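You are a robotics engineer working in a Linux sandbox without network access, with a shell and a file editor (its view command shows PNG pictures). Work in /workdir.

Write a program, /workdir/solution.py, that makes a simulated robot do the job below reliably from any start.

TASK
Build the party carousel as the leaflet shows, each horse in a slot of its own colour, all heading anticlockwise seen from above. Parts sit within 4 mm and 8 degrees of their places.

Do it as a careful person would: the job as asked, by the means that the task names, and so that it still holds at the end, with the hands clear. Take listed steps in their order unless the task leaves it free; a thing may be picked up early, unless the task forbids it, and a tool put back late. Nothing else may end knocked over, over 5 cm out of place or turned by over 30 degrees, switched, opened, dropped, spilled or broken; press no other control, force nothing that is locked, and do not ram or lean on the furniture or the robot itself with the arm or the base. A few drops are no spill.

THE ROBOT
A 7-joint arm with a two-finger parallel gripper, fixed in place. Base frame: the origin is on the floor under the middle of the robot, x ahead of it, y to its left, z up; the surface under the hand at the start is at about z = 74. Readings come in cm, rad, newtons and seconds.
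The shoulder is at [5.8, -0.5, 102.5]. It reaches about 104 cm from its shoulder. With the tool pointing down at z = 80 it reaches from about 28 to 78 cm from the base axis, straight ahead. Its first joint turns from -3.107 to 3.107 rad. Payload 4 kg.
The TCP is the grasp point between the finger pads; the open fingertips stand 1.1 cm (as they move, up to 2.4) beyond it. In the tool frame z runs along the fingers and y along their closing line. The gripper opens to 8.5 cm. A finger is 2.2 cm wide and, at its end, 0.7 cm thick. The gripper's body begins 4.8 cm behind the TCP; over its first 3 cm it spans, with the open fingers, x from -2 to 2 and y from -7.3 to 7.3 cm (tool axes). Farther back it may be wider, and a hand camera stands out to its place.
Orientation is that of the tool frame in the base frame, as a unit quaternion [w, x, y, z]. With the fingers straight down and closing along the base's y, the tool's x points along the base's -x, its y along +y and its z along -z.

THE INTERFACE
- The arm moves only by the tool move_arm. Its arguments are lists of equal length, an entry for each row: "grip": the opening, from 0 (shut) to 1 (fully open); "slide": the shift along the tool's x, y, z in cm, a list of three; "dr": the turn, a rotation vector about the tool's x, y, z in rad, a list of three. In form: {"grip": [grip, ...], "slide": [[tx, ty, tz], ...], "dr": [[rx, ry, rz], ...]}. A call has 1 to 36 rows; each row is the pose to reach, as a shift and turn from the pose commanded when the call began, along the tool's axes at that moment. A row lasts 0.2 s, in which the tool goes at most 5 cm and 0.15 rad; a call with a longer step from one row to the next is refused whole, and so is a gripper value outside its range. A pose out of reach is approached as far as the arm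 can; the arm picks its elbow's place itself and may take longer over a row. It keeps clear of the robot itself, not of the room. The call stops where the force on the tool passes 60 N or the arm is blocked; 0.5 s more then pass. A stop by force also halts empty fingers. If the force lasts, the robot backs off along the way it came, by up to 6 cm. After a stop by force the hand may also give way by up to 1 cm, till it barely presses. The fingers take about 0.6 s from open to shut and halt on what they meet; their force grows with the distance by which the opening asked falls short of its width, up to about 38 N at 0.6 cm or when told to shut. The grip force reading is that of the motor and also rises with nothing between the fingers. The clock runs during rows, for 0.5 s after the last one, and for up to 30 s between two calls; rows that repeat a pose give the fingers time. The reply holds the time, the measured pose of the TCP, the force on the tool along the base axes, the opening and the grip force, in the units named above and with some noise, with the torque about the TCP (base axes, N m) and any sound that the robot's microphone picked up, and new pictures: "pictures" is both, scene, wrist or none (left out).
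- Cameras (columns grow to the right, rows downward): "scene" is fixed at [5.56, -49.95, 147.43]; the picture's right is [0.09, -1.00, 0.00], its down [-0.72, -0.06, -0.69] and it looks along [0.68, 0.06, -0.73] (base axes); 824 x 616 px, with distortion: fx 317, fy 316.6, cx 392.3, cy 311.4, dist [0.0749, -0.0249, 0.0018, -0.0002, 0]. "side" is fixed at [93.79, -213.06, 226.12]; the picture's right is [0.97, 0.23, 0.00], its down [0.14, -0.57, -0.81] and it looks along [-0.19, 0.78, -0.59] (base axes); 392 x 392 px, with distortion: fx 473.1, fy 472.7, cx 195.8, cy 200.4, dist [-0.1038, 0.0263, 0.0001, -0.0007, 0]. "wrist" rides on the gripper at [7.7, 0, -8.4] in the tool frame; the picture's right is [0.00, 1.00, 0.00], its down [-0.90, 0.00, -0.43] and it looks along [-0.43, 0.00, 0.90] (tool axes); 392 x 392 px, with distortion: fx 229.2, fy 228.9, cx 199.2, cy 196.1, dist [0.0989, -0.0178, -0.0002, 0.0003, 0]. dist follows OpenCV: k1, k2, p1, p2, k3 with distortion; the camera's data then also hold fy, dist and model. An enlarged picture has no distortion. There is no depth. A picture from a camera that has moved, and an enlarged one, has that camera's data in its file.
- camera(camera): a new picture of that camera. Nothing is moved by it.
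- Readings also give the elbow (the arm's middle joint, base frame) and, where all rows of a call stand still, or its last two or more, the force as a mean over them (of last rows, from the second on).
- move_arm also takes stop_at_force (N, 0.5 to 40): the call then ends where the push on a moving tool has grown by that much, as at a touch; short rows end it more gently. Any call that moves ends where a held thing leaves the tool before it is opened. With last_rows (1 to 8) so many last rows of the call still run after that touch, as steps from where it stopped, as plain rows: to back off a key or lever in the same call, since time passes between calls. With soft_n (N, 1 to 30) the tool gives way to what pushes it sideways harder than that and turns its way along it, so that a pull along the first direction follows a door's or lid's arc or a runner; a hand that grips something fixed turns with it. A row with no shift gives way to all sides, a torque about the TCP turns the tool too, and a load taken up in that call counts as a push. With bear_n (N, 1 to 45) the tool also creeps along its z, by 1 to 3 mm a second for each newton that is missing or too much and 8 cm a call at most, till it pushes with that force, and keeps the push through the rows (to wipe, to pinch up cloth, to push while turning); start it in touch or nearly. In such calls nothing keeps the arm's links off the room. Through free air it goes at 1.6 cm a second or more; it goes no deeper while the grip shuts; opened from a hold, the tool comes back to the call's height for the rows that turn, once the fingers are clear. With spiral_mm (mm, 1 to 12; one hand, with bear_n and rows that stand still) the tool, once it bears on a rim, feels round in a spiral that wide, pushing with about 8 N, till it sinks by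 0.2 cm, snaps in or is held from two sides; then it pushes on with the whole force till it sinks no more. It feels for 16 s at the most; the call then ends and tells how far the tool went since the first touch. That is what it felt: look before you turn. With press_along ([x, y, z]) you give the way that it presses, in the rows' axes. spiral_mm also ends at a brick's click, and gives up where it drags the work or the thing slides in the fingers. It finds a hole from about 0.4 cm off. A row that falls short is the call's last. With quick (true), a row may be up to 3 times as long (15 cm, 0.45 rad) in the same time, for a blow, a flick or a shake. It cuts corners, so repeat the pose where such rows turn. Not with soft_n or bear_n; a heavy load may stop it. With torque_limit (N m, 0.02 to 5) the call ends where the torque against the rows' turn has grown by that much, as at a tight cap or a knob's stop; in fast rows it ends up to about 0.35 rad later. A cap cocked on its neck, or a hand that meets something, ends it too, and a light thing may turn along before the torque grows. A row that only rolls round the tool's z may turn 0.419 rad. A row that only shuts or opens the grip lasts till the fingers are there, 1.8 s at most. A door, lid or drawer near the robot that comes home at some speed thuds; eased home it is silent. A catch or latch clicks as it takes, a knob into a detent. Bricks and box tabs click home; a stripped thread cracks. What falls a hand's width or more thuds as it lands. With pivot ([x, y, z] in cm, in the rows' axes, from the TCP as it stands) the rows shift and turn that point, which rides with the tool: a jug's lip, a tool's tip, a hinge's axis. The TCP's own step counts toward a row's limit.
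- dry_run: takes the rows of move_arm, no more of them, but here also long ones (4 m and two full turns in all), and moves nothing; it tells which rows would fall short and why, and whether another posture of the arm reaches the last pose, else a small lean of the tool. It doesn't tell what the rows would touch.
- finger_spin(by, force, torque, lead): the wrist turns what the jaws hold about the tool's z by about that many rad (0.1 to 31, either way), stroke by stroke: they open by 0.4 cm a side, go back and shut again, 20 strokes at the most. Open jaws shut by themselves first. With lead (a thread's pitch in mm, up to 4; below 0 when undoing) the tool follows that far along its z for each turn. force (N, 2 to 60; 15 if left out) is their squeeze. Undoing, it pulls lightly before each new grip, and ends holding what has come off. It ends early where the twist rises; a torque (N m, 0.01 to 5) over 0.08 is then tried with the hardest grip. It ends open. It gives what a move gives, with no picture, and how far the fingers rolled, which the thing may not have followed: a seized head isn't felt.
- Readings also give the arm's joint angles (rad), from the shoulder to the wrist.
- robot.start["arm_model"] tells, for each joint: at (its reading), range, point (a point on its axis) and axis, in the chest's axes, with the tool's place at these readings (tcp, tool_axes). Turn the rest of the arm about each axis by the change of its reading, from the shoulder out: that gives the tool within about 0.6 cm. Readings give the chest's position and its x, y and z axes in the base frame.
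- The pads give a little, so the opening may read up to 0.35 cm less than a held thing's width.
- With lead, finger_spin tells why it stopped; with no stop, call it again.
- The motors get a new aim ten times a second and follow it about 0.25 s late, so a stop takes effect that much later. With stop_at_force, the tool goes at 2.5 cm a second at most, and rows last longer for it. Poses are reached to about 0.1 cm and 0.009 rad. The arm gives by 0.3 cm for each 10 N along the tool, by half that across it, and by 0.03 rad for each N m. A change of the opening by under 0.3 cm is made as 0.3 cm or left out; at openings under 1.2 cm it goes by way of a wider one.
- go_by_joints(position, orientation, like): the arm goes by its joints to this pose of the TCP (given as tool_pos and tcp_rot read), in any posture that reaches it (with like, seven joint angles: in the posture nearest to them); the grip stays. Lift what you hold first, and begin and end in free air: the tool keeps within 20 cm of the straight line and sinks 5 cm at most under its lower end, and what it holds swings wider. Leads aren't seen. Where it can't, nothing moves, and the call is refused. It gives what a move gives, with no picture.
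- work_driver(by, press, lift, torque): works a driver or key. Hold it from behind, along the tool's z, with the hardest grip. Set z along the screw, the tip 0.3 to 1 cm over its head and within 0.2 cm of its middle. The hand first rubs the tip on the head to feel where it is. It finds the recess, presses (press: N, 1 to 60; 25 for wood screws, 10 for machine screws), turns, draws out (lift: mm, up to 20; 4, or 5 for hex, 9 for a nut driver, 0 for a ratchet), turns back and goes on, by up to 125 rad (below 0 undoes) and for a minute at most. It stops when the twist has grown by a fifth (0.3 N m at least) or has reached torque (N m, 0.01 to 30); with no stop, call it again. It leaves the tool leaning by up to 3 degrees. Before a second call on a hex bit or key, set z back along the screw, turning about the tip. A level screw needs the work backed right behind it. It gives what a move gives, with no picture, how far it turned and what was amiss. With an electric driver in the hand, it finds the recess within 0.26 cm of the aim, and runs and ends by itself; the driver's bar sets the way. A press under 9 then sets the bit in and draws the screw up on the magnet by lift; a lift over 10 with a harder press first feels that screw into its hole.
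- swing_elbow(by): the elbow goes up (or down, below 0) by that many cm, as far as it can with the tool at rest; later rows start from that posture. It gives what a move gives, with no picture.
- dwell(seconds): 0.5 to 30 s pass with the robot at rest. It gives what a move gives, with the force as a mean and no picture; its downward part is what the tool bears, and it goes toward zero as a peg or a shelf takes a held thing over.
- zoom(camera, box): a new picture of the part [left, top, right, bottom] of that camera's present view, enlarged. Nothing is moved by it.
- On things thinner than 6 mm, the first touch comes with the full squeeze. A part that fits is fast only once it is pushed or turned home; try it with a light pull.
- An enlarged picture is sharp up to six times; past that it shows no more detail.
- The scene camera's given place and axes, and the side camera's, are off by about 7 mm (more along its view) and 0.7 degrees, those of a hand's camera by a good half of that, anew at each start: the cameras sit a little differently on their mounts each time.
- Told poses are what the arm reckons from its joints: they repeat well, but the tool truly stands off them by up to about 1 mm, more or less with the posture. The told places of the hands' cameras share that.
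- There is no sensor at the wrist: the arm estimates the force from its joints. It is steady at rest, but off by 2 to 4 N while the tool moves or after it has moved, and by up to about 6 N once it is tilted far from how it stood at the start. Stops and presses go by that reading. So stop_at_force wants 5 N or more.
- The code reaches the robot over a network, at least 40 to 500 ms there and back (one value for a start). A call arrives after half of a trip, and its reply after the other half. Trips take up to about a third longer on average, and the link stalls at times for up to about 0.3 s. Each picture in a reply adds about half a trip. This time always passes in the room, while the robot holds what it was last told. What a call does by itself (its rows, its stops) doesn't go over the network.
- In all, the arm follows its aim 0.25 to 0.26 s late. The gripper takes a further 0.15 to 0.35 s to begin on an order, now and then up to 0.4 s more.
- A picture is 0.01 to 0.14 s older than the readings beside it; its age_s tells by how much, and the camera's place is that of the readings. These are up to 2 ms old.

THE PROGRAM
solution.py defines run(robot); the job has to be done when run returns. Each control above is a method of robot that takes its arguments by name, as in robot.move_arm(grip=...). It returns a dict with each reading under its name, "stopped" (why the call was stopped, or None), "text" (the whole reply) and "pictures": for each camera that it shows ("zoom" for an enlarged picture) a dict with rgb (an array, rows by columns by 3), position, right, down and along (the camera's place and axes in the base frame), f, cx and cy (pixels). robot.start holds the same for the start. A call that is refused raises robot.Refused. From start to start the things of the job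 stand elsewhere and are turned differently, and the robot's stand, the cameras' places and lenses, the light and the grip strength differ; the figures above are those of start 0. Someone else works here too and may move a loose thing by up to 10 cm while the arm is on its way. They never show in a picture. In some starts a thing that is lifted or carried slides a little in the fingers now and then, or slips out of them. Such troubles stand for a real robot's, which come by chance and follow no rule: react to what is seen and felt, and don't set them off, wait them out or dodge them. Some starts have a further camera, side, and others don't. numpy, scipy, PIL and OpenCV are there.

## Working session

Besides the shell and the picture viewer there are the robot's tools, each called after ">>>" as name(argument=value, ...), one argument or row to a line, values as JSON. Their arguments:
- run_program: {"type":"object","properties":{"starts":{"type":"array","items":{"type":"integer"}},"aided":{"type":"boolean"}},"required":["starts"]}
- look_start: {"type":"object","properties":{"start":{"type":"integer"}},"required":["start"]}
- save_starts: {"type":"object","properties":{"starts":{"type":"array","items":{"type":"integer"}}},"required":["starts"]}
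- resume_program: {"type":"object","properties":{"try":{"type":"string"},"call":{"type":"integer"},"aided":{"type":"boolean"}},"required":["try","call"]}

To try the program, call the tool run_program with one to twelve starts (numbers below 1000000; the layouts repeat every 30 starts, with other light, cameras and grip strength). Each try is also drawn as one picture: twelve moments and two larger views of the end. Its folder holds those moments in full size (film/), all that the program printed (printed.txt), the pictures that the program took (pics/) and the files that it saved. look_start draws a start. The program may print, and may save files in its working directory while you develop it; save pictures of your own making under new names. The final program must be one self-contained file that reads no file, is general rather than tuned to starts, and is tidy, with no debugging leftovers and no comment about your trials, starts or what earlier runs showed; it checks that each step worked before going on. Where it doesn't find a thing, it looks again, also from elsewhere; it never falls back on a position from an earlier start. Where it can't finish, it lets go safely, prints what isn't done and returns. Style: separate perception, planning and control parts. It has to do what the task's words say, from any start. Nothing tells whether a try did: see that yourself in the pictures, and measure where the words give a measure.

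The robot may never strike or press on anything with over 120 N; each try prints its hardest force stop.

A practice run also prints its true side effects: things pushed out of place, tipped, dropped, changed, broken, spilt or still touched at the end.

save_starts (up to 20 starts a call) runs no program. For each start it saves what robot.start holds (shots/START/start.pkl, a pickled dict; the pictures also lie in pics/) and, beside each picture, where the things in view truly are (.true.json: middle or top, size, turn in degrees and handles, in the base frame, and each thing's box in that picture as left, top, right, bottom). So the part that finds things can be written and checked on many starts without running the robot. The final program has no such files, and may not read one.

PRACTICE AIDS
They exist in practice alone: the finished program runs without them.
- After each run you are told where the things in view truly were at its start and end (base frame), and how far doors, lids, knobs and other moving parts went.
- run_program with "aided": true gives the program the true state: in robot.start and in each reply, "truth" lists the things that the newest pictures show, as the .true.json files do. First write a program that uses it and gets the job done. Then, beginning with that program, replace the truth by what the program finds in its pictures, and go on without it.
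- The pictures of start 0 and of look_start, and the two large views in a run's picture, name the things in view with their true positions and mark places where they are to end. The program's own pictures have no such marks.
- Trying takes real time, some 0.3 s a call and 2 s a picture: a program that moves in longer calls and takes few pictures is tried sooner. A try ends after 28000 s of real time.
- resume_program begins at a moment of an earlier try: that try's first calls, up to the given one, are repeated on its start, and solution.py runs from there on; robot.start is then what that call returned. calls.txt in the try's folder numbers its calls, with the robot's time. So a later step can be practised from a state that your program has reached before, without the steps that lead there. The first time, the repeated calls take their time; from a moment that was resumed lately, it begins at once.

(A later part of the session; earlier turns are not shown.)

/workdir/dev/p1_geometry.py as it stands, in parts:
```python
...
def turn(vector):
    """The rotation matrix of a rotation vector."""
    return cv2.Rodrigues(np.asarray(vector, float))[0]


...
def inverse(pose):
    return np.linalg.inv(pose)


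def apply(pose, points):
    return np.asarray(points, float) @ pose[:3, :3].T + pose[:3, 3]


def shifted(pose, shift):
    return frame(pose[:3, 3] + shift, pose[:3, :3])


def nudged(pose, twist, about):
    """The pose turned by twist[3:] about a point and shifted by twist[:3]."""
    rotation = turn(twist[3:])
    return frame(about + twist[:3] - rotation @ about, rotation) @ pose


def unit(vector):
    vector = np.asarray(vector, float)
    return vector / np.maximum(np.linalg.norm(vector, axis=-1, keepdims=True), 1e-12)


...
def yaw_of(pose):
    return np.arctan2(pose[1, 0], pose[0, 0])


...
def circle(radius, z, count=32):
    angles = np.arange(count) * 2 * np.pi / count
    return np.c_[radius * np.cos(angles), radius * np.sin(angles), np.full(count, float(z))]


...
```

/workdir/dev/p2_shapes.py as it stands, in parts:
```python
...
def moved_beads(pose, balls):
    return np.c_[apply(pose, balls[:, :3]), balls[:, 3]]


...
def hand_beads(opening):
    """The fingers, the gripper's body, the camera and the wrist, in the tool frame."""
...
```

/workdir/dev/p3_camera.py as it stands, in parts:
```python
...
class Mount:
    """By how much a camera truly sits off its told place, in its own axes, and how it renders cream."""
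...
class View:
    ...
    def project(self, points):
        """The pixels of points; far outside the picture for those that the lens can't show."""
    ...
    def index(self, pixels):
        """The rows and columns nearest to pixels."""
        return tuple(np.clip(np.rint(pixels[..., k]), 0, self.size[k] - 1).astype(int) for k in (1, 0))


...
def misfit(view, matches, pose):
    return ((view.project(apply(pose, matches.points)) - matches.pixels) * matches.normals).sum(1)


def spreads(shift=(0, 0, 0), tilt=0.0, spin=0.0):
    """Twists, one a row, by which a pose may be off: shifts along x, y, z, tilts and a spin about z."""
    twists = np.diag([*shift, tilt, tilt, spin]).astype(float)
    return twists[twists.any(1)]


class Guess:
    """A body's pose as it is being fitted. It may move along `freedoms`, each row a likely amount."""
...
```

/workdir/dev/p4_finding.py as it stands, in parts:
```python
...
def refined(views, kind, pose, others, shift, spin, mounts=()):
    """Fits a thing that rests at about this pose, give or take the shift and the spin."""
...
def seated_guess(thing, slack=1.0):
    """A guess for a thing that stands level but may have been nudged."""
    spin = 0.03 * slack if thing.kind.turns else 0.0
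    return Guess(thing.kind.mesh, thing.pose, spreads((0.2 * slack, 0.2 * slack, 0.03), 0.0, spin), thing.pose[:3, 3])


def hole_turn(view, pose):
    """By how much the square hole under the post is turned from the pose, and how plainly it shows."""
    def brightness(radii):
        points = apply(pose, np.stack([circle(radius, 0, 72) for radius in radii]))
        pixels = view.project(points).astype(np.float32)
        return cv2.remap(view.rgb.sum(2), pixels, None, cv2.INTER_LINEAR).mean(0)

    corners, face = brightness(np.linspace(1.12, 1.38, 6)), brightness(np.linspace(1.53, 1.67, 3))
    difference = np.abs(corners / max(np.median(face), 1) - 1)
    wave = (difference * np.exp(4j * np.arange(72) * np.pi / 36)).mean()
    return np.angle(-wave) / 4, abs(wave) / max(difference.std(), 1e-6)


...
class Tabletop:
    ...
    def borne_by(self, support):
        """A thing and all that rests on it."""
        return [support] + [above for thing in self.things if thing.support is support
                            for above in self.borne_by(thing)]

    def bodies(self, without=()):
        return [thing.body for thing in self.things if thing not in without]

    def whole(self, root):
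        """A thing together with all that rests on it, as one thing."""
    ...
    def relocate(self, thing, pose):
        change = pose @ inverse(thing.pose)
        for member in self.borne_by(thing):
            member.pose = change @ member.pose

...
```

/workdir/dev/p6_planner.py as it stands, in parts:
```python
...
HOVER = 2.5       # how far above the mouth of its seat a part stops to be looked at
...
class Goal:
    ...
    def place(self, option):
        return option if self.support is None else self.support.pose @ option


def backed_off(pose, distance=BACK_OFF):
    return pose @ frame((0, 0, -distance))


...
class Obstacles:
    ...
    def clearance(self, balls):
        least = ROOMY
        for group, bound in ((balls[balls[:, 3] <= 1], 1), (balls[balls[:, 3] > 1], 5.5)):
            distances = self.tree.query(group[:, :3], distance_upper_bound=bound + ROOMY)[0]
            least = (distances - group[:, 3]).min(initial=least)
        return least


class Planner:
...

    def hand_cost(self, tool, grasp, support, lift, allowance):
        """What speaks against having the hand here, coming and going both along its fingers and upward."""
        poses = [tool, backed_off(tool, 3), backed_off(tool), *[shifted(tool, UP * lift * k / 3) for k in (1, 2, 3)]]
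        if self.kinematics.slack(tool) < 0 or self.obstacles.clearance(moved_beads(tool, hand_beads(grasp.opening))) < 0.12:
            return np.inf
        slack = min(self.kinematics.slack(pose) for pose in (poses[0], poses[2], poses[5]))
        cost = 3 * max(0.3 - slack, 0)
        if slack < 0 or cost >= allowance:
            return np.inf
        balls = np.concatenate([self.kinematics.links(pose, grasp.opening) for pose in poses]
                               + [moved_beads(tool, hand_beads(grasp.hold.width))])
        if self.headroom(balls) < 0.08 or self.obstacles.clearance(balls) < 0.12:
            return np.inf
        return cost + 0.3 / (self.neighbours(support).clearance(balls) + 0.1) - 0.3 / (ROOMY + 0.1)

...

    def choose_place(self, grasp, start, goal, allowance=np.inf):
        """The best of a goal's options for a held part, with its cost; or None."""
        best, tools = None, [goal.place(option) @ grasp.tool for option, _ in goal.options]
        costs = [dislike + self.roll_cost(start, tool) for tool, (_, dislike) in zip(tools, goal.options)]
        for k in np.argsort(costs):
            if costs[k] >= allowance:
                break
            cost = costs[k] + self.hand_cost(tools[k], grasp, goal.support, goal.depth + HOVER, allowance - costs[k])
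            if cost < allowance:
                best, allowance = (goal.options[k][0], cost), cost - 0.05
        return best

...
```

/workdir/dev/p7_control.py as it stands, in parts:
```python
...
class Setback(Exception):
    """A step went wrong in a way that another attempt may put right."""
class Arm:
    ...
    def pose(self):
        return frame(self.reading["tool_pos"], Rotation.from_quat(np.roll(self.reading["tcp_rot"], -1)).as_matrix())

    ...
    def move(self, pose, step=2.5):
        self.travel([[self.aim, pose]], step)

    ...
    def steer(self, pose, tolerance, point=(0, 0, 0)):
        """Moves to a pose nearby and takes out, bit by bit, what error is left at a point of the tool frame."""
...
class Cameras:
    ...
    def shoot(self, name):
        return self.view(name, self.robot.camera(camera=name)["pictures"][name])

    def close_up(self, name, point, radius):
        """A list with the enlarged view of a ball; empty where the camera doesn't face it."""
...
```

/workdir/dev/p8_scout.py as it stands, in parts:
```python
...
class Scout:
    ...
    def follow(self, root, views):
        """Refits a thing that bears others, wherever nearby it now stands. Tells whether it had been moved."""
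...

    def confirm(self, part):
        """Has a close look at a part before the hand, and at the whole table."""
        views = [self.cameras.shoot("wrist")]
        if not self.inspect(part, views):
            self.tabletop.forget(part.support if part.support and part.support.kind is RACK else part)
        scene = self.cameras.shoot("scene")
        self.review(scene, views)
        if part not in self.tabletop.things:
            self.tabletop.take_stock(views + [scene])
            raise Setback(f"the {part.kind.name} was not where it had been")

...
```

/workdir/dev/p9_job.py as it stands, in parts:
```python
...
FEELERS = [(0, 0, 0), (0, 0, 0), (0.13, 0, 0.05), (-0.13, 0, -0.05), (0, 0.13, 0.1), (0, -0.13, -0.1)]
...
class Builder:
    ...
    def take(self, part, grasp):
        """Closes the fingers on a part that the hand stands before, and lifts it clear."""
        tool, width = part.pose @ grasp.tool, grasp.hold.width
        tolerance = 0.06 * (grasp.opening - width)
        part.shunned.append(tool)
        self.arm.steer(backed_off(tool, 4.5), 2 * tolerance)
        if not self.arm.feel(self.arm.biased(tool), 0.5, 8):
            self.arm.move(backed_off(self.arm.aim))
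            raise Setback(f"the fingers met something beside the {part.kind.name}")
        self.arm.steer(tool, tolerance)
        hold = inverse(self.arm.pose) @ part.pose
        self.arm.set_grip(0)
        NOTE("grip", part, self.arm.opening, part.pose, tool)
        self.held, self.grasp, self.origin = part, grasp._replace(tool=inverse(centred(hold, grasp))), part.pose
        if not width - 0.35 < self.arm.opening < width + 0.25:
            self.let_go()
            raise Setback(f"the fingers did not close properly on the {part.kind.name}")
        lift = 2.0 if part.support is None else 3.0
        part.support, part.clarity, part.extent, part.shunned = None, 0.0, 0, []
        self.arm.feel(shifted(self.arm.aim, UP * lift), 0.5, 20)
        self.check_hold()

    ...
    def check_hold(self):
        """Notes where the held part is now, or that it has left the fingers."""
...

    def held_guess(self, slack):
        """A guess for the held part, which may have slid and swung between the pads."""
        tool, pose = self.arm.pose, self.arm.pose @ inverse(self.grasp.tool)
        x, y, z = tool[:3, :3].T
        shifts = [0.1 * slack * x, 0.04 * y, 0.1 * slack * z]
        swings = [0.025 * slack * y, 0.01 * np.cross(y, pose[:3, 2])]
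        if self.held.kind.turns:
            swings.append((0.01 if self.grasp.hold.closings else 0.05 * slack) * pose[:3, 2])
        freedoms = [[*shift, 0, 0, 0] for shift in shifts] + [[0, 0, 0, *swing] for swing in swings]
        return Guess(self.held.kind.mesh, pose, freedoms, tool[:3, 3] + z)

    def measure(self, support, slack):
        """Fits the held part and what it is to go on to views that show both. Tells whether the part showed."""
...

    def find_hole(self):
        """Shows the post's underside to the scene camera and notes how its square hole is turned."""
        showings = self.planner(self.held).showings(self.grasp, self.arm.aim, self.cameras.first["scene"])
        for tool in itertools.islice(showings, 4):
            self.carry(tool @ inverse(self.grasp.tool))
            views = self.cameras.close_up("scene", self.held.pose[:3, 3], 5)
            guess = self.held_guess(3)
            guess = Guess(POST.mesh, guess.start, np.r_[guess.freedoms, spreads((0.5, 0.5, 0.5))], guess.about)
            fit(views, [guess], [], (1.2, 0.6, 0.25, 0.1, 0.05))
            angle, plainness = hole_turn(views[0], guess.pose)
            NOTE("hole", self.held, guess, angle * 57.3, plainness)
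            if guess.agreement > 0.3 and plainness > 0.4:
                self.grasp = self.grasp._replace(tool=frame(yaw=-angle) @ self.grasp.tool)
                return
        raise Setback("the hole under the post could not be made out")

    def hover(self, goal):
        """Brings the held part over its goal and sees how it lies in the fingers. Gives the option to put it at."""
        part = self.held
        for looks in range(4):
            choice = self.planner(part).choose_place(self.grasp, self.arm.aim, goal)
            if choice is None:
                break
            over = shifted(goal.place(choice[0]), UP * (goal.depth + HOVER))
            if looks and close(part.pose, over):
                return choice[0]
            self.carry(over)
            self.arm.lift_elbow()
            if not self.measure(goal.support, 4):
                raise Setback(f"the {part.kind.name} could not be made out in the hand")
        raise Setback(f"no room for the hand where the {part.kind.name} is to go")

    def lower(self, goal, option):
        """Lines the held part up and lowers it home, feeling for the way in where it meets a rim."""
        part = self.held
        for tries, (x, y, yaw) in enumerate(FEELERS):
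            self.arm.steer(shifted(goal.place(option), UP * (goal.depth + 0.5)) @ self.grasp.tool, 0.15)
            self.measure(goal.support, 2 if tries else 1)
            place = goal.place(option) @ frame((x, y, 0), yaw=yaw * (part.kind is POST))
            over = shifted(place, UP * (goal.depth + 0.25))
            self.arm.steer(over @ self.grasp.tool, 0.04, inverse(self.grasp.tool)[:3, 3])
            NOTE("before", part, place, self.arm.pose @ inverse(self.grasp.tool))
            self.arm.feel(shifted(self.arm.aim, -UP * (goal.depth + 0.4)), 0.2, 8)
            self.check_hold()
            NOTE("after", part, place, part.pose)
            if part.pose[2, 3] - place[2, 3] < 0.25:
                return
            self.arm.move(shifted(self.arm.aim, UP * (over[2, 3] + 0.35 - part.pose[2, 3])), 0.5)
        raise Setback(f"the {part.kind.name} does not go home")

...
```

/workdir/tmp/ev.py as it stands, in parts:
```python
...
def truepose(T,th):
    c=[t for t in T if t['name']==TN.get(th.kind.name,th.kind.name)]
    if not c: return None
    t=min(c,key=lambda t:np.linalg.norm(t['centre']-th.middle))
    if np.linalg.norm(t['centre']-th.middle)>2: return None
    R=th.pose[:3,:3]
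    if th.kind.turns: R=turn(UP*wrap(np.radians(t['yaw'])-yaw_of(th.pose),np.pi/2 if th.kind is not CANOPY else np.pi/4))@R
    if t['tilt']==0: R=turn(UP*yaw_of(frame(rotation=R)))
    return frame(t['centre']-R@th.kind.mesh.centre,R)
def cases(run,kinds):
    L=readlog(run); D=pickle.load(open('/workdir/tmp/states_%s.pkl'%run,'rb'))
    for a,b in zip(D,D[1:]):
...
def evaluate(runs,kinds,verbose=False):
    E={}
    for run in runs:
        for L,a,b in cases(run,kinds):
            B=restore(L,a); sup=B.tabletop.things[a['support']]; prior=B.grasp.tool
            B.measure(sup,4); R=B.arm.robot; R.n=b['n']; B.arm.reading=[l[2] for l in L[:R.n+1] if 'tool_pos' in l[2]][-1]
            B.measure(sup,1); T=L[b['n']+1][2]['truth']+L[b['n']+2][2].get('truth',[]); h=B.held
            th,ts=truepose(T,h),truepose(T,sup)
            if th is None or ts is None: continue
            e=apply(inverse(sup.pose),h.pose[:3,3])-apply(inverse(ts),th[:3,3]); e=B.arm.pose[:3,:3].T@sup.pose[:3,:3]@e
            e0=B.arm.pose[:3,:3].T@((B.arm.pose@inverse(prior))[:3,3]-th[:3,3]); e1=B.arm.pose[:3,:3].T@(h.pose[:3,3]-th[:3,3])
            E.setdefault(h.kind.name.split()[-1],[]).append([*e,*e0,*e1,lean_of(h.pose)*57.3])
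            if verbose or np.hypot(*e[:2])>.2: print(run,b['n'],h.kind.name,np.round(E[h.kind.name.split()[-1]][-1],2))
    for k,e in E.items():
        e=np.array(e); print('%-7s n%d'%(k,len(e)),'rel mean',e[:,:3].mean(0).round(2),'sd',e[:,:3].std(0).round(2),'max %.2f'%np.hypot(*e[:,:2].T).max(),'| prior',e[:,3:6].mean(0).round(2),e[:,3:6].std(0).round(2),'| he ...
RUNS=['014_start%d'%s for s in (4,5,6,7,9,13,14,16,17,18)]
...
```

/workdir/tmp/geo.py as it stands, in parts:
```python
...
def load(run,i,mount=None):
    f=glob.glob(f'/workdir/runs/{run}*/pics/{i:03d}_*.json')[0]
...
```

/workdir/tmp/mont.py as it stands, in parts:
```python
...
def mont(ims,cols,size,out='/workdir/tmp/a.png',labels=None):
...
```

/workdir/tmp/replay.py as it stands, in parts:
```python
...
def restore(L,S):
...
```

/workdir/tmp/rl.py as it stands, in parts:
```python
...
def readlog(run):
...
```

View /workdir/tmp/a.png

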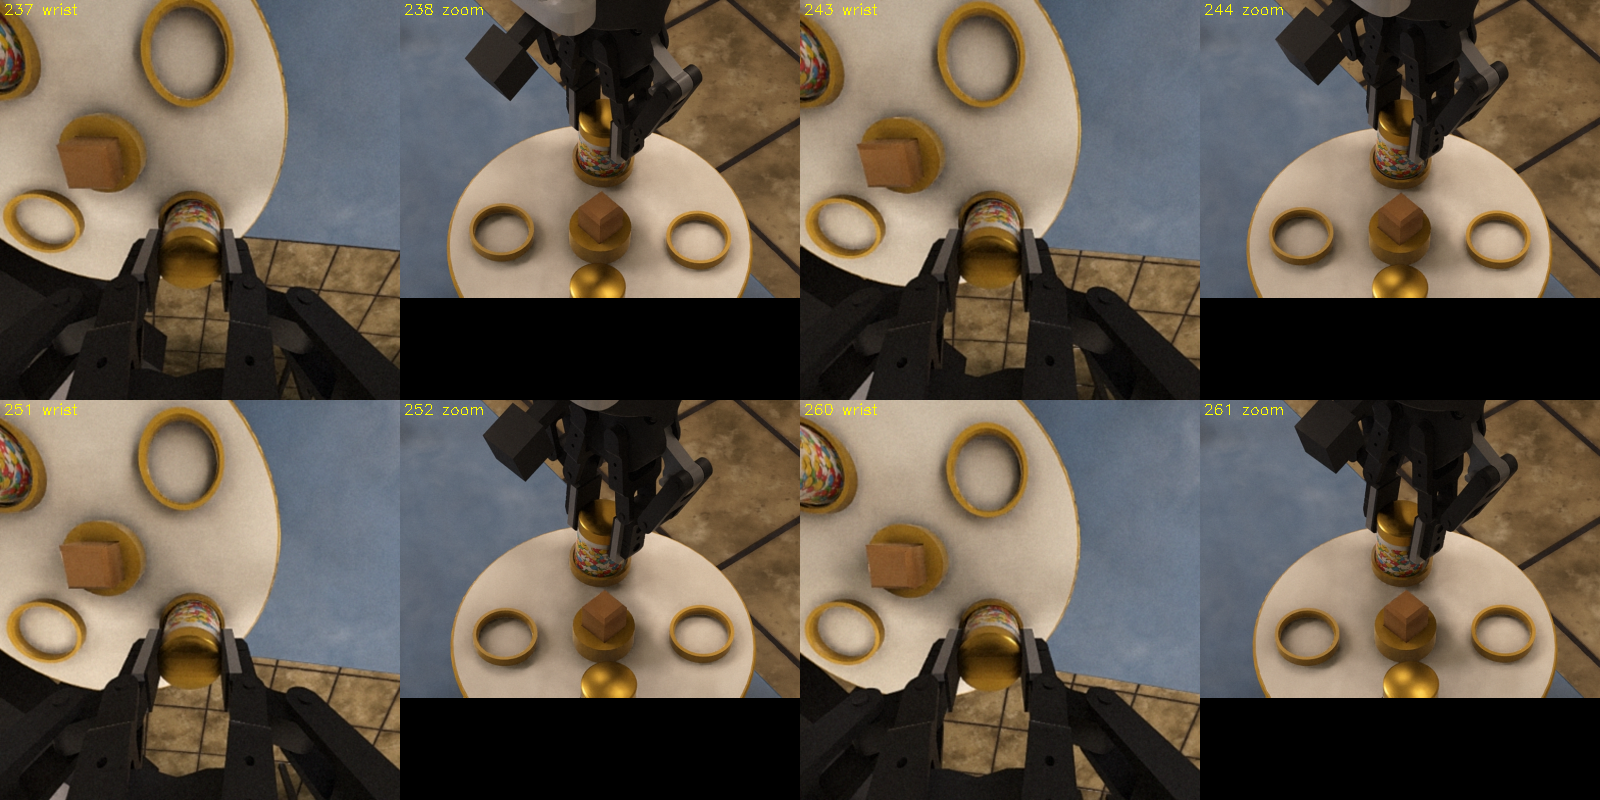

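```bash
cd /workdir; cat > tmp/v2.py <<'E'
from ev import *
ims=[]
for run,k in (('014_start18',2),('014_start14',2),('014_start6',1),('014_start5',0)):
    L,a,b=list(cases(run,['jar']))[k-(run=='014_start18')]
    B=restore(L,a); R=B.arm.robot; h=B.held
    vs=[B.cameras.shoot('wrist'),*B.cameras.close_up('scene',h.pose[:3,3],12)]
    T=L[a['n']+1][2]['truth']+L[a['n']+2][2]['truth']; h.pose=truepose(T,h)
    g=Guess(JAR.mesh,h.pose,spreads((.05,.05,.05))); P=fit(vs,[g],B.tabletop.bodies([h]),(.1,.06),count=400); print(run,g.agreement,g.amounts)
    for v,_,M,size,_ in P:
        c=v.project(apply(g.pose,UP*2.1)); r=int(3.6/size); K=200/r
        im=cv2.warpAffine(v.rgb[...,::-1].astype(np.uint8),np.array([[K,0,200-K*c[0]],[0,K,200-K*c[1]]]),(400,400),flags=cv2.INTER_CUBIC)
        ok=(np.abs(misfit(v,M,g.pose))<max(1,.05/size))&(M.weights>.15)
        for u,o,cc in zip(v.project(apply(g.pose,M.points)),ok,M.colours): cv2.circle(im,tuple(np.rint((u-c)*K+200).astype(int)),1,(255,255,0) if cc[0]==cc[1] else (0,255,0) if o else (0,0,255),-1)
        ims.append(im)
mont(ims,4,400)
E
python3 tmp/v2.py
```

```text
014_start18 0.5200583264443832 [-0.02918453 -0.88931386  1.1865224 ]
014_start14 0.36558493589743585 [ 0.14514234 -0.2058286  -0.14927444]
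014_start6 0.35827952308399236 [ 0.7265002  -0.06124944  0.72451166]
014_start5 0.3861001317523057 [-0.62771437 -1.13487295 -0.07848774]
```

View /workdir/tmp/a.png

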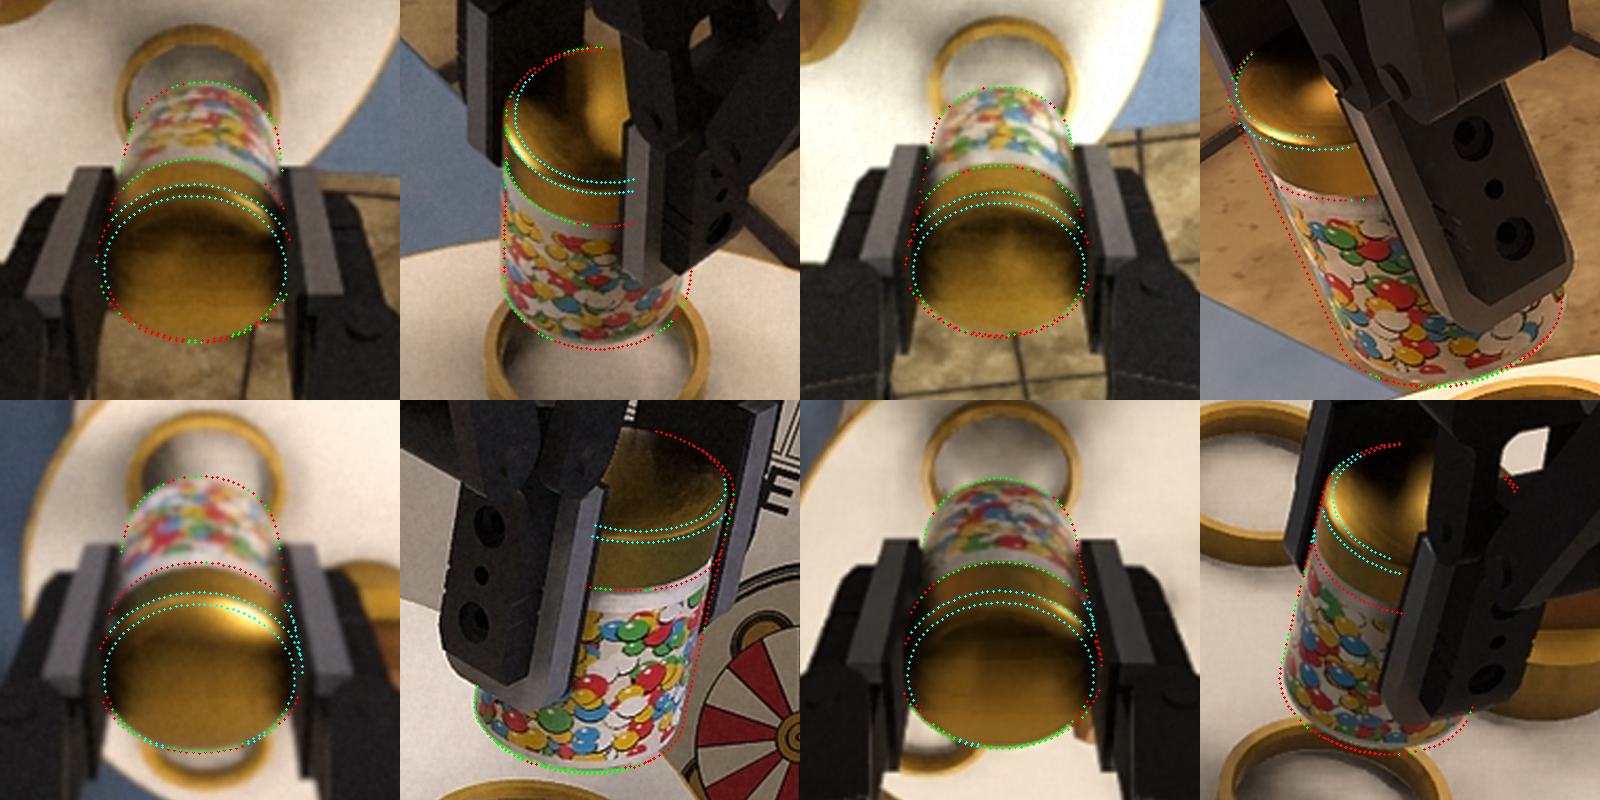

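```bash
cd /workdir; cat > tmp/v3.py <<'E'
from ev import *
np.set_printoptions(linewidth=200,precision=2,suppress=True)
S=np.arange(-.9,1.9,.3); out={}
for run in RUNS:
  for L,a,b in cases(run,sys.argv[1:]):
    B=restore(L,a); h=B.held; B.check_hold()
    vs=[B.cameras.shoot('wrist'),*B.cameras.close_up('scene',h.pose[:3,3],12)]
    T=L[a['n']+1][2]['truth']+L[a['n']+2][2]['truth']; tp=truepose(T,h)
    if tp is None: continue
    oth=B.tabletop.bodies([h]); A=[];Z=[]
    for s in S:
        g=Guess(h.kind.mesh,shifted(h.pose,-UP*s),spreads((.05,.05,.1))); fit(vs,[g],oth,(.2,.08),count=200); A.append(g.agreement); Z.append(g.pose[2,3]-tp[2,3])
    A=np.array(A);Z=np.array(Z); good=np.abs(Z)<.25; m=A[good].max(initial=0)-A[~good].max()
    out.setdefault(h.kind.name.split()[-1],[]).append(m); sl=h.pose[2,3]-tp[2,3]
    if m<.08 or abs(sl)>.3: print(run,a['n'],h.kind.name,'slid %.2f'%sl,(tp[:2,3]-h.pose[:2,3]),A,'err %.2f'%Z[A.argmax()])
for k,m in out.items(): print(k,np.percentile(m,[0,10,50]))
E
export OMP_NUM_THREADS=1; time (python3 tmp/v3.py column horse flag > tmp/o1.txt 2>&1 & python3 tmp/v3.py deck jar post canopy > tmp/o2.txt 2>&1; wait); cat tmp/o1.txt tmp/o2.txt
```

```text
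014_start14 65 blue horse slid 0.04 [0.02 0.06] [0.14 0.17 0.37 0.43 0.61 0.55 0.16 0.12 0.07 0.06] err -0.26
014_start14 132 blue horse slid 0.09 [-0.   -0.01] [0.42 0.51 0.54 0.6  0.51 0.42 0.36 0.31 0.26 0.23] err 0.05
014_start16 25 column slid 0.01 [ 0.03 -0.11] [0.44 0.53 0.52 0.54 0.44 0.38 0.39 0.37 0.32 0.28] err 0.07
014_start18 147 green horse slid 0.67 [-0.06  0.06] [0.08 0.13 0.24 0.31 0.52 0.62 0.68 0.57 0.21 0.1 ] err -0.17
column [0.02 0.11 0.19]
horse [-0.18  0.28  0.49]
flag [0.08 0.2  0.4 ]
014_start5 288 post slid -0.05 [-0.03  0.06] [0.34 0.65 0.72 0.72 0.56 0.35 0.35 0.36 0.3  0.24] err 0.09
014_start13 240 jar slid 0.04 [ 0.01 -0.05] [0.2  0.25 0.45 0.52 0.49 0.17 0.22 0.21 0.18 0.24] err 0.06
014_start14 192 jar slid -0.02 [-0.08 -0.06] [0.4  0.29 0.27 0.48 0.48 0.16 0.17 0.2  0.21 0.17] err -0.02
014_start16 230 jar slid 0.03 [ 0.1  -0.15] [0.16 0.29 0.45 0.42 0.43 0.16 0.15 0.15 0.21 0.2 ] err 0.30
014_start18 166 deck slid 0.56 [-0.03  0.08] [0.03 0.06 0.12 0.35 0.43 0.4  0.27 0.09 0.05 0.06] err 0.20
014_start18 228 jar slid 0.89 [0.06 0.09] [0.21 0.26 0.22 0.35 0.19 0.33 0.53 0.3  0.19 0.31] err 0.07
014_start18 363 post slid -0.14 [-0.01  0.06] [0.22 0.51 0.57 0.52 0.24 0.19 0.17 0.06 0.09 0.05] err 0.19
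deck [0.08 0.08 0.39]
jar [-0.02  0.1   0.28]
post [0.06 0.07 0.34]
canopy [0.31 0.48 0.64]
real	0m32.374s
user	0m51.368s
sys	0m2.879s
```

```bash
cd /workdir; sed -E 's/ +/ /g' runs/014_start5/notes.txt | awk -F'[# ]' '$2>=160 && $2<=186' | cut -c1-170; python3 - <<'E'
import sys; sys.path.insert(0,'/workdir/tmp')
from rl import *
for run,name,a,b in (('014_start5','deck',160,176),('014_start14','jar',198,210)):
  L=readlog(run)
  for i in range(a,b):
    r=L[i][2]; print(i,L[i][0][:6],r.get('t'),r.get('tool_pos'),r.get('opening'),r.get('force'),[(t['centre']) for t in r.get('truth',[]) if name in t['name'] and t['centre'][2]<77 and t['centre'][1]<50 and t['centre'][1]!=29.4])
E
```

```text
#160 t290 c31 before green horse [60.27 21.51 75.82][ 0. 0. 162.4] [60.28 21.5 77.28][ 0.3 -0.1 162.4]
#161 t293 c32 after green horse [60.27 21.51 75.82][ 0. 0. 162.4] [60.32 21.54 75.8 ][ 0.1 -0.2 162.4]
#164 t297 c32 seated green horse <0.81 n138 [ 0.03 0.01 -0.06 0.44 0.12 0.36]> <0.67 n199 [ 0.03 -0. -0. 0. 0. 0.06]> [-0.01 -0.01 -0.06][-0.4 -0.2 0.3]
#166 t301 c32 inspect deck <0.73 n229 [ 0.1 0. -0. 0. 0. -0.01]>
#170 t308 c32 grip deck 0.00 [74.98 -6.33 74.01][ 0. 0. 45.8] [74.98 -6.33 76.99][ 47.8 -173.6 -0. ]
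#172 t312 c32 PRINT Another go: the fingers did not close properly on the deck.
#174 t316 c32 inspect deck <0.26 n237 [ 0.25 0.69 0. 0. 0. -0.35]>
#175 t316 c35 PRINT Another go: the deck was not where it had been.
#175 t316 c35 found deck [ 81.68 -12. 74. ][ 0. 0. 45.4]
#177 t325 c35 inspect deck <0.74 n240 [-0.02 -0. 0. 0. 0. -0.07]>
#181 t332 c35 grip deck 4.00 [ 81.67 -12. 74. ][ 0. 0. 45.3] [ 81.68 -12.01 77.2 ][175.1 -22.6 23.1]
#185 t340 c36 measure deck <0.60 n463 [-0.01 -0.02 0.05 -0.26 -0.07 0.24]> <0.60 n115 [-0.04 -0. 0. 0. 0. 0.12]>
160 move_a 290.2 [60.28, 21.45, 87.67] 0.8 [-0.6, 1.3, -0.4] [[75.0, -6.3, 74.9]]
161 move_a 293.2 [60.31, 21.48, 86.19] 0.8 [-1.0, 1.8, 1.9] [[75.0, -6.3, 74.9]]
162 move_a 294.7 [60.29, 21.48, 86.16] 2.52 [-0.1, 0.2, -0.2] [[75.0, -6.3, 74.9]]
163 move_a 296.9 [60.21, 21.47, 93.21] 2.52 [-0.7, 1.3, -1.7] [[75.0, -6.3, 74.9]]
164 camera None None None None [[75.0, -6.3, 74.9]]
165 move_a 300.7 [74.77, -6.48, 84.01] 5.8 [-0.6, 1.4, 0.4] [[75.0, -6.3, 74.9]]
166 camera None None None None [[75.0, -6.3, 74.9]]
167 camera None None None None [[75.0, -6.3, 74.9]]
168 move_a 302.9 [75.02, -6.27, 81.54] 5.8 [-1.7, 1.6, 0.2] [[79.8, -10.4, 75.0]]
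169 move_a 306.1 [74.91, -6.38, 76.99] 5.8 [0.2, 1.5, 1.9] [[81.7, -12.0, 74.9]]
170 move_a 308.2 [74.91, -6.38, 77.0] 0.0 [0.2, 1.4, 1.8] [[81.7, -12.0, 74.9]]
171 move_a 310.2 [74.91, -6.39, 77.0] 5.84 [0.1, 1.3, 1.9] [[81.7, -12.0, 74.9]]
172 move_a 312.3 [74.98, -6.37, 84.04] 5.84 [0.1, 0.3, -3.5] [[81.7, -12.0, 74.9]]
173 move_a 316.4 [74.94, -6.46, 84.1] 5.84 [-1.1, 1.2, 0.1] [[81.7, -12.0, 74.9]]
174 camera None None None None [[81.7, -12.0, 74.9]]
175 camera None None None None [[81.7, -12.0, 74.9]]
198 move_a 356.2 [48.12, 10.12, 90.87] 3.33 [-2.2, -1.2, -2.7] [[41.2, 46.5, 76.1]]
199 move_a 357.2 [48.11, 10.12, 90.87] 3.33 [-2.3, -1.2, -2.7] [[41.2, 46.5, 76.1]]
200 move_a 358.2 [48.01, 10.14, 90.88] 3.33 [-1.7, -1.2, -3.1] [[41.2, 46.5, 76.1]]
201 move_a 359.2 [48.01, 10.14, 90.88] 3.33 [-1.7, -1.2, -3.2] [[41.2, 46.5, 76.1]]
202 move_a 360.2 [48.11, 10.12, 90.86] 3.33 [-1.8, -1.3, -3.6] [[41.2, 46.5, 76.1]]
203 move_a 362.7 [48.09, 10.12, 89.84] 3.33 [-2.7, -1.0, 0.6] [[41.2, 46.5, 76.1]]
204 move_a 364.3 [48.09, 10.12, 89.84] 5.15 [-2.4, -0.9, -0.9] [[41.2, 46.5, 76.1]]
205 move_a 366.5 [48.03, 10.1, 96.78] 5.15 [-2.3, 0.9, -1.6] [[41.2, 46.5, 76.1]]
206 camera None None None None [[41.2, 46.5, 76.1]]
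207 move_a 371.1 [41.31, 46.39, 84.62] 5.15 [-1.9, 0.6, -0.9] [[47.0, 47.7, 76.1]]
208 camera None None None None [[47.4, 47.8, 76.1]]
209 camera None None None None [[50.4, 48.4, 76.1]]
```

```bash
cd /workdir; python3 - <<'E'
p='dev/p4_finding.py'; s=open(p).read()
s=s.replace('''def hole_turn(''','''def held_guess(kind, pose, tool, rolls, slack):
    """A guess for a part between the pads. rolls: whether they hold it by a round stretch."""
    x, y, z = tool[:3, :3].T
    shifts = [0.1 * slack * x, 0.04 * y, 0.1 * slack * z]
    swings = [0.025 * slack * y, 0.01 * np.cross(y, pose[:3, 2])]
    if kind.turns:
        swings.append((0.08 * slack if rolls else 0.01) * pose[:3, 2])
    freedoms = [[*shift, 0, 0, 0] for shift in shifts] + [[0, 0, 0, *swing] for swing in swings]
    return Guess(kind.mesh, pose, freedoms, tool[:3, 3] + z)


def slipped_pose(views, kind, pose, tool, rolls, others):
    """Where a held part is, given that it may have slid down or swung between the pads from a pose."""
    closing, pinch = tool[:3, 1], apply(tool, UP)
    down = unit(closing * closing[2] - UP)
    twists = [np.r_[down * slide, 0, 0, 0] for slide in np.arange(-0.3, 2.5, 0.3)]
    twists += [np.r_[down * slide, closing * swing] for swing in (-0.45, -0.3, -0.15, 0.15, 0.3, 0.45) for slide in (0, 0.7)]
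    leads = []
    for twist in twists:
        guess = held_guess(kind, nudged(pose, twist, pinch), tool, rolls, 1)
        fit(views, [guess], others, (0.25, 0.08), count=150)
        leads.append((guess.agreement - 0.03 * np.linalg.norm(twist[:3]) - 0.08 * twist[3:].any(), guess.pose))
    return max(leads, key=lambda lead: lead[0])[1]


def hole_turn(''')
open(p,'w').write(s)

p='dev/p9_job.py'; s=open(p).read()
old=s[s.index('    def held_guess'):s.index('    def find_hole')]
new='''    def measure(self, support):
        """Fits the held part and what it is to go on to views that show both."""
        tabletop, part, tool = self.tabletop, self.held, self.arm.pose
        self.check_hold()
        views = [self.cameras.shoot("wrist"), *self.cameras.close_up("scene", part.pose[:3, 3], 11)]
        rolls = self.grasp.hold.closings is None
        before = part.pose
        pose = slipped_pose(views, part.kind, part.pose, tool, rolls, tabletop.bodies([part]))
        held = held_guess(part.kind, pose, tool, rolls, 1)
        if support and part.kind in (DECK, CANOPY):
            support = support.support
        members = tabletop.borne_by(support) if support else []
        under = [seated_guess(tabletop.whole(support))] if support else []
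        fit(views, [held, *under], tabletop.bodies([part, *members]), (0.3, 0.15, 0.08, 0.04), count=400)
        NOTE("measure", part, held, *under, (held.pose - before)[:3, 3], gap(held.pose, before)[1] * 57.3)
        if held.agreement < 0.25:
            raise Setback(f"the {part.kind.name} could not be made out in the hand")
        self.grasp, part.pose = self.grasp._replace(tool=inverse(held.pose) @ tool), held.pose
        for guess in under:
            if guess.agreement > 0.25:
                tabletop.relocate(support, guess.pose)
            elif guess.count > 60:
                self.scout.follow(support.root, views + [self.cameras.shoot("scene")])

'''
s=s.replace(old,new)
s=s.replace('''            guess = self.held_guess(3)
''','''            guess = held_guess(POST, self.held.pose, self.arm.pose, True, 3)
''')
s=s.replace('''            if not self.measure(goal.support, 4):
                raise Setback(f"the {part.kind.name} could not be made out in the hand")
''','''            self.measure(goal.support)
''')
s=s.replace("self.measure(goal.support, 2 if tries else 1)","self.measure(goal.support)").replace("for tries, (x, y, yaw) in enumerate(FEELERS):","for x, y, yaw in FEELERS:")
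s=s.replace("choose_place(self.grasp, self.arm.aim, goal)","choose_place(self.grasp, self.arm.aim, goal, leeway=0.4)")
s=s.replace("if part.pose[2, 3] - place[2, 3] < 0.25:","if part.pose[2, 3] - place[2, 3] < np.clip(0.4 * goal.depth, 0.35, 0.55):")
s=s.replace('''        part.shunned.append(tool)
        self.arm.steer(backed_off(tool, 4.5), 2 * tolerance)
''','''        self.arm.steer(backed_off(tool, 4.5), 2 * tolerance)
        if not self.scout.still_there(part):
            self.arm.move(backed_off(self.arm.aim, 3))
            raise Setback(f"the {part.kind.name} has moved")
        tool = part.pose @ grasp.tool
        part.shunned.append(tool)
''')
open(p,'w').write(s)

p='dev/p8_scout.py'; s=open(p).read()
s=s.replace('''    def confirm(self''','''    def still_there(self, part):
        """Has a last look at a part just before the fingers go round it."""
        guess = refined([self.cameras.shoot("wrist")], part.kind, part.pose, self.tabletop.bodies([part]), 0.2, 0.05)
        NOTE("last", part, guess)
        if guess.agreement < 0.3 or gap(guess.pose, part.pose)[0] > 0.5:
            return False
        part.pose = guess.pose
        return True

    def confirm(self''')
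open(p,'w').write(s)

p='dev/p6_planner.py'; s=open(p).read()
old=s[s.index('    def hand_cost'):s.index('        cost = 3 * max(0.3')]
new='''    def hand_cost(self, tool, grasp, support, lift, allowance, leeway=0.0):
        """What speaks against having the hand here, coming and going both along its fingers and upward.

        With leeway, the hand may stop that much short, and the joints may go a little past their bounds.
        """
        tool = shifted(tool, UP * leeway)
        poses = [tool, backed_off(tool, 3), backed_off(tool), *[shifted(tool, UP * lift * k / 3) for k in (1, 2, 3)]]
        slack = min(self.kinematics.slack(pose) for pose in (poses[0], poses[2], poses[5])) + leeway / 4
'''
s=s.replace(old,new)
s=s.replace('''        if slack < 0 or cost >= allowance:
            return np.inf
''','''        if slack < 0 or cost >= allowance or self.obstacles.clearance(moved_beads(tool, hand_beads(grasp.opening))) < 0.12:
            return np.inf
''')
s=s.replace("def choose_place(self, grasp, start, goal, allowance=np.inf):","def choose_place(self, grasp, start, goal, allowance=np.inf, leeway=0.0):")
s=s.replace("            cost = costs[k] + self.hand_cost(tools[k], grasp, goal.support, goal.depth + HOVER, allowance - costs[k])\n","""            cost = costs[k] + self.hand_cost(tools[k], grasp, goal.support, goal.depth + HOVER,
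                                             allowance - costs[k], leeway)
""")
open(p,'w').write(s)
s=open('tmp/ev.py').read()
s=s.replace('B.measure(sup,4)','B.measure(sup)').replace('B.measure(sup,1)','B.measure(sup)').replace("R@th.kind.mesh.centre,R)","R@(th.kind.mesh.centre if th.kind is not BASE else UP*1.75),R)").replace("np.hypot(*e[:2])>.2","np.linalg.norm(e)>.24")
open('tmp/ev.py','w').write(s)
E
export OMP_NUM_THREADS=1; time (python3 tmp/ev.py column horse > tmp/o1.txt 2>&1 & python3 tmp/ev.py deck jar post canopy flag > tmp/o2.txt 2>&1; wait); cat tmp/o1.txt tmp/o2.txt
```

```text
014_start13 118 pink horse [-0.14 -0.1   0.39  0.    0.01  0.06 -0.21 -0.05  0.41  0.12]
014_start14 68 blue horse [-0.09 -0.01  0.26  0.04  0.02 -0.07 -0.09  0.    0.31  0.34]
014_start14 90 green horse [-0.23  0.06  0.56  0.04  0.02 -0.04 -0.25  0.01  0.62  0.23]
014_start14 111 pink horse [ 0.24  0.1  -0.14 -0.02  0.03  0.02  0.27  0.05 -0.11  0.38]
014_start18 128 blue horse [ 0.18  0.02 -0.18 -0.06 -0.01  0.13  0.08  0.08 -0.19  0.27]
column  n10 rel mean [-0.01 -0.01 -0.08] sd [0.07 0.05 0.06] max 0.15 | prior [-0.02 -0.03 -0.  ] [0.07 0.06 0.07] | held [ 0.    0.01 -0.05] [0.1  0.08 0.08] lean 0.2
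horse   n60 rel mean [0.01 0.   0.02] sd [0.08 0.06 0.11] max 0.26 | prior [ 0.01 -0.   -0.01] [0.07 0.05 0.09] | held [0.01 0.01 0.06] [0.1  0.06 0.12] lean 0.3
014_start4 315 flag [-0.24 -0.03 -0.25 -0.11  0.   -0.02 -0.24  0.08 -0.31  0.43]
014_start5 208 jar [ 0.21  0.06  0.62 -0.01  0.03 -0.05  0.15  0.02  0.59  7.61]
014_start5 227 jar [ 0.23  0.02  0.74 -0.02  0.03 -0.02  0.19 -0.03  0.7   9.08]
014_start14 269 jar [ 1.110e+00  7.000e-02 -3.500e-01  4.000e-02  1.000e-02 -5.000e-02
  1.110e+00  7.000e-02 -4.000e-01  2.322e+01]
deck    n10 rel mean [0.05 0.01 0.06] sd [0.07 0.07 0.04] max 0.20 | prior [-0.04  0.02 -0.05] [0.04 0.04 0.14] | held [ 0.    0.03 -0.02] [0.05 0.05 0.05] lean 0.2
jar     n41 rel mean [ 0.04 -0.   -0.04] sd [0.19 0.07 0.18] max 1.11 | prior [-0.06 -0.   -0.04] [0.07 0.04 0.14] | held [ 0.04  0.   -0.03] [0.2  0.08 0.18] lean 1.8
post    n10 rel mean [ 0.01 -0.03  0.04] sd [0.06 0.06 0.08] max 0.15 | prior [ 0.03 -0.02 -0.02] [0.06 0.06 0.12] | held [ 0.04 -0.02 -0.05] [0.05 0.07 0.11] lean 0.7
canopy  n10 rel mean [ 0.01  0.01 -0.05] sd [0.03 0.05 0.05] max 0.12 | prior [-0.02  0.01 -0.01] [0.07 0.02 0.04] | held [ 0.01  0.02 -0.05] [0.07 0.06 0.07] lean 0.3
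flag    n8 rel mean [-0.01  0.04  0.01] sd [0.11 0.04 0.1 ] max 0.24 | prior [-0.    0.03  0.03] [0.09 0.04 0.07] | held [-0.03  0.05 -0.01] [0.12 0.06 0.14] lean 0.4
real	2m46.017s
user	4m18.006s
sys	0m5.895s
```

```bash
cd /workdir; cat > tmp/ev2.py <<'E'
from ev import *
import copy
np.set_printoptions(linewidth=200,precision=2,suppress=True)
def loosened(v,spread):
    w=copy.copy(v); w.told=v.pose; w.mount=Mount(spread); w.mount.white=v.mount.white; return w
def slide_scan(views,kind,pose,tool,others):
    y=tool[:3,1]; down=unit(y*y[2]-UP); best=[]
    for s in np.arange(-.25,2.3,.25):
        g=Guess(kind.mesh,shifted(pose,down*s),[[*down*.1,0,0,0],[*y*.03,0,0,0]]); fit(views,[g],others,(.12,.08),count=200); best.append((g.agreement-.03*abs(s)-.04*(abs(s)>.1),g.pose))
    return max(best,key=lambda b:b[0])[1]
def variant(B,sup,views,k,drift,scan=True):
    W,h,tool=B.tabletop,B.held,B.arm.pose; B.check_hold()
    pose=slide_scan(views[:1],h.kind,h.pose,tool,W.bodies([h]))
    mounts=[]
    if drift and len(views)>1: views=[views[0],loosened(views[1],[0,0,0,0,0,0]+np.array([.3,.3,.3,1e-4,1e-4,1e-4]))]; mounts=[views[1].mount]
    g=held_guess(h.kind,pose,tool,B.grasp.hold.closings is None,1); g.freedoms[[0,1,3,4]]*=k
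    if h.kind in (DECK,CANOPY): sup=sup.support
    u=seated_guess(W.whole(sup)); fit(views,[g,u],W.bodies([h,*W.borne_by(sup)]),(.35,.2,.1,.05),mounts,count=400)
    B.grasp=B.grasp._replace(tool=inverse(g.pose)@tool); h.pose=g.pose; W.relocate(sup,u.pose); return g.agreement
V={'k1':(1,0),'k1d':(1,1),'k.1':(.1,0),'k.1d':(.1,1),'k.04d':(.04,1)}
if __name__=='__main__':
  E={}
  for run in RUNS[int(sys.argv[1])::2]:
    for L,a,b in cases(run,['column','horse','deck','jar','post','canopy','flag']):
      for name,(k,d) in V.items():
        B=restore(L,a); sup=B.tabletop.things[a['support']]; R=B.arm.robot; h=B.held
        for st in (a,b)[1:]:
            R.n=st['n']; B.arm.reading=[l[2] for l in L[:R.n+1] if 'tool_pos' in l[2]][-1]; B.check_hold()
            ag=variant(B,sup,[B.cameras.shoot('wrist'),*B.cameras.close_up('scene',h.pose[:3,3],11)],k,d)
        T=L[b['n']+1][2]['truth']+L[b['n']+2][2].get('truth',[]); th,ts=truepose(T,h),truepose(T,sup)
        if th is None or ts is None: continue
        e=apply(inverse(sup.pose),h.pose[:3,3])-apply(inverse(ts),th[:3,3]); e=turn(-UP*yaw_of(B.arm.pose))@sup.pose[:3,:3]@e
        E.setdefault((h.kind.name.split()[-1],name),[]).append([*e,ag,int(run[9:]),b['n']])
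  pickle.dump(E,open('tmp/e%s.pkl'%sys.argv[1],'wb'))
E
cat > tmp/ev2s.py <<'E'
import pickle,numpy as np
np.set_printoptions(linewidth=200,precision=2,suppress=True)
A,B=[pickle.load(open('tmp/e%d.pkl'%i,'rb')) for i in (0,1)]
for k in A:
    e=np.array(A[k]+B.get(k,[])); r=np.hypot(e[:,0],e[:,1]); print('%-7s %-6s'%k,'mean',e[:,:3].mean(0),'sd',e[:,:3].std(0),'rms %.3f max %.2f'%(np.sqrt((r**2).mean()),r.max()),e[r.argmax(),4:],'zmax %.2f'%np.abs(e[:,2]).max(),'ag min %.2f'%e[:,3].min())
E
export OMP_NUM_THREADS=1; time (python3 tmp/ev2.py 0 & python3 tmp/ev2.py 1; wait); python3 tmp/ev2s.py
```

```text
column  k1     mean [0.   0.01 0.09] sd [0.05 0.05 0.06] rms 0.069 max 0.11 [ 6. 28.] zmax 0.17 ag min 0.54
column  k1d    mean [0.01 0.   0.1 ] sd [0.03 0.04 0.05] rms 0.050 max 0.08 [ 7. 28.] zmax 0.16 ag min 0.58
column  k.1    mean [-0.03  0.03  0.12] sd [0.06 0.06 0.15] rms 0.098 max 0.17 [18. 28.] zmax 0.51 ag min 0.37
column  k.1d   mean [-0.    0.02  0.09] sd [0.04 0.06 0.06] rms 0.077 max 0.15 [18. 28.] zmax 0.17 ag min 0.54
column  k.04d  mean [0.   0.02 0.09] sd [0.05 0.07 0.07] rms 0.082 max 0.16 [18. 28.] zmax 0.17 ag min 0.50
horse   k1     mean [ 0.01  0.   -0.01] sd [0.06 0.05 0.06] rms 0.080 max 0.17 [ 14. 111.] zmax 0.24 ag min 0.41
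horse   k1d    mean [ 0.    0.   -0.03] sd [0.05 0.05 0.04] rms 0.070 max 0.17 [  5. 138.] zmax 0.10 ag min 0.65
horse   k.1    mean [ 0.01  0.01 -0.01] sd [0.07 0.06 0.06] rms 0.092 max 0.23 [18. 86.] zmax 0.19 ag min 0.47
horse   k.1d   mean [-0.    0.   -0.02] sd [0.06 0.05 0.05] rms 0.072 max 0.16 [  6. 138.] zmax 0.13 ag min 0.62
horse   k.04d  mean [-0.    0.   -0.02] sd [0.06 0.05 0.06] rms 0.075 max 0.17 [  6. 138.] zmax 0.14 ag min 0.63
deck    k1     mean [ 0.04 -0.01 -0.07] sd [0.07 0.07 0.04] rms 0.106 max 0.15 [ 14. 177.] zmax 0.12 ag min 0.42
deck    k1d    mean [ 0.02 -0.02 -0.07] sd [0.09 0.06 0.04] rms 0.117 max 0.17 [  9. 173.] zmax 0.12 ag min 0.62
deck    k.1    mean [ 0.   -0.   -0.07] sd [0.09 0.08 0.04] rms 0.123 max 0.20 [ 13. 181.] zmax 0.15 ag min 0.41
deck    k.1d   mean [ 0.02 -0.02 -0.11] sd [0.09 0.06 0.06] rms 0.115 max 0.17 [ 13. 181.] zmax 0.20 ag min 0.50
deck    k.04d  mean [ 0.01 -0.03 -0.12] sd [0.08 0.06 0.06] rms 0.100 max 0.16 [ 13. 181.] zmax 0.21 ag min 0.50
jar     k1     mean [-0.01 -0.    0.07] sd [0.07 0.07 0.07] rms 0.100 max 0.18 [ 17. 211.] zmax 0.24 ag min 0.39
jar     k1d    mean [-0.04  0.    0.06] sd [0.07 0.06 0.06] rms 0.100 max 0.23 [ 17. 211.] zmax 0.19 ag min 0.44
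jar     k.1    mean [-0.06  0.    0.03] sd [0.08 0.08 0.08] rms 0.125 max 0.26 [ 13. 221.] zmax 0.17 ag min 0.31
jar     k.1d   mean [-0.04  0.01  0.01] sd [0.07 0.06 0.05] rms 0.102 max 0.23 [ 17. 211.] zmax 0.17 ag min 0.46
jar     k.04d  mean [-0.03  0.01  0.  ] sd [0.08 0.06 0.05] rms 0.104 max 0.23 [ 17. 211.] zmax 0.19 ag min 0.46
post    k1     mean [ 0.02  0.03 -0.04] sd [0.06 0.06 0.07] rms 0.086 max 0.15 [ 18. 366.] zmax 0.14 ag min 0.58
post    k1d    mean [-0.    0.01 -0.1 ] sd [0.04 0.06 0.03] rms 0.069 max 0.12 [ 14. 293.] zmax 0.14 ag min 0.70
post    k.1    mean [ 0.01  0.03 -0.06] sd [0.06 0.08 0.12] rms 0.106 max 0.19 [ 16. 275.] zmax 0.34 ag min 0.35
post    k.1d   mean [-0.01  0.02 -0.08] sd [0.06 0.08 0.1 ] rms 0.104 max 0.16 [  5. 291.] zmax 0.34 ag min 0.34
post    k.04d  mean [-0.01  0.02 -0.08] sd [0.07 0.08 0.11] rms 0.107 max 0.18 [  5. 291.] zmax 0.34 ag min 0.34
canopy  k1     mean [ 0.01 -0.01  0.04] sd [0.04 0.05 0.04] rms 0.066 max 0.13 [  5. 309.] zmax 0.10 ag min 0.50
canopy  k1d    mean [-0.02 -0.    0.  ] sd [0.06 0.04 0.04] rms 0.071 max 0.14 [ 18. 388.] zmax 0.05 ag min 0.83
canopy  k.1    mean [-0.    0.    0.05] sd [0.06 0.07 0.05] rms 0.087 max 0.17 [ 18. 388.] zmax 0.13 ag min 0.44
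canopy  k.1d   mean [-0. -0.  0.] sd [0.06 0.04 0.04] rms 0.068 max 0.13 [ 18. 388.] zmax 0.07 ag min 0.77
canopy  k.04d  mean [0.01 0.   0.  ] sd [0.06 0.04 0.04] rms 0.074 max 0.13 [ 18. 388.] zmax 0.08 ag min 0.76
flag    k1     mean [ 0.01  0.   -0.03] sd [0.07 0.05 0.06] rms 0.083 max 0.12 [ 18. 409.] zmax 0.11 ag min 0.50
flag    k1d    mean [ 0.    0.   -0.03] sd [0.06 0.03 0.02] rms 0.067 max 0.11 [  7. 314.] zmax 0.06 ag min 0.51
flag    k.1    mean [-0.    0.   -0.02] sd [0.11 0.05 0.04] rms 0.127 max 0.24 [  7. 314.] zmax 0.07 ag min 0.24
flag    k.1d   mean [-0.   -0.   -0.02] sd [0.08 0.04 0.03] rms 0.083 max 0.14 [  7. 314.] zmax 0.07 ag min 0.51
flag    k.04d  mean [-0.   -0.   -0.02] sd [0.08 0.04 0.03] rms 0.085 max 0.14 [  7. 314.] zmax 0.07 ag min 0.52
real	2m42.496s
user	4m58.192s
sys	0m17.823s
```

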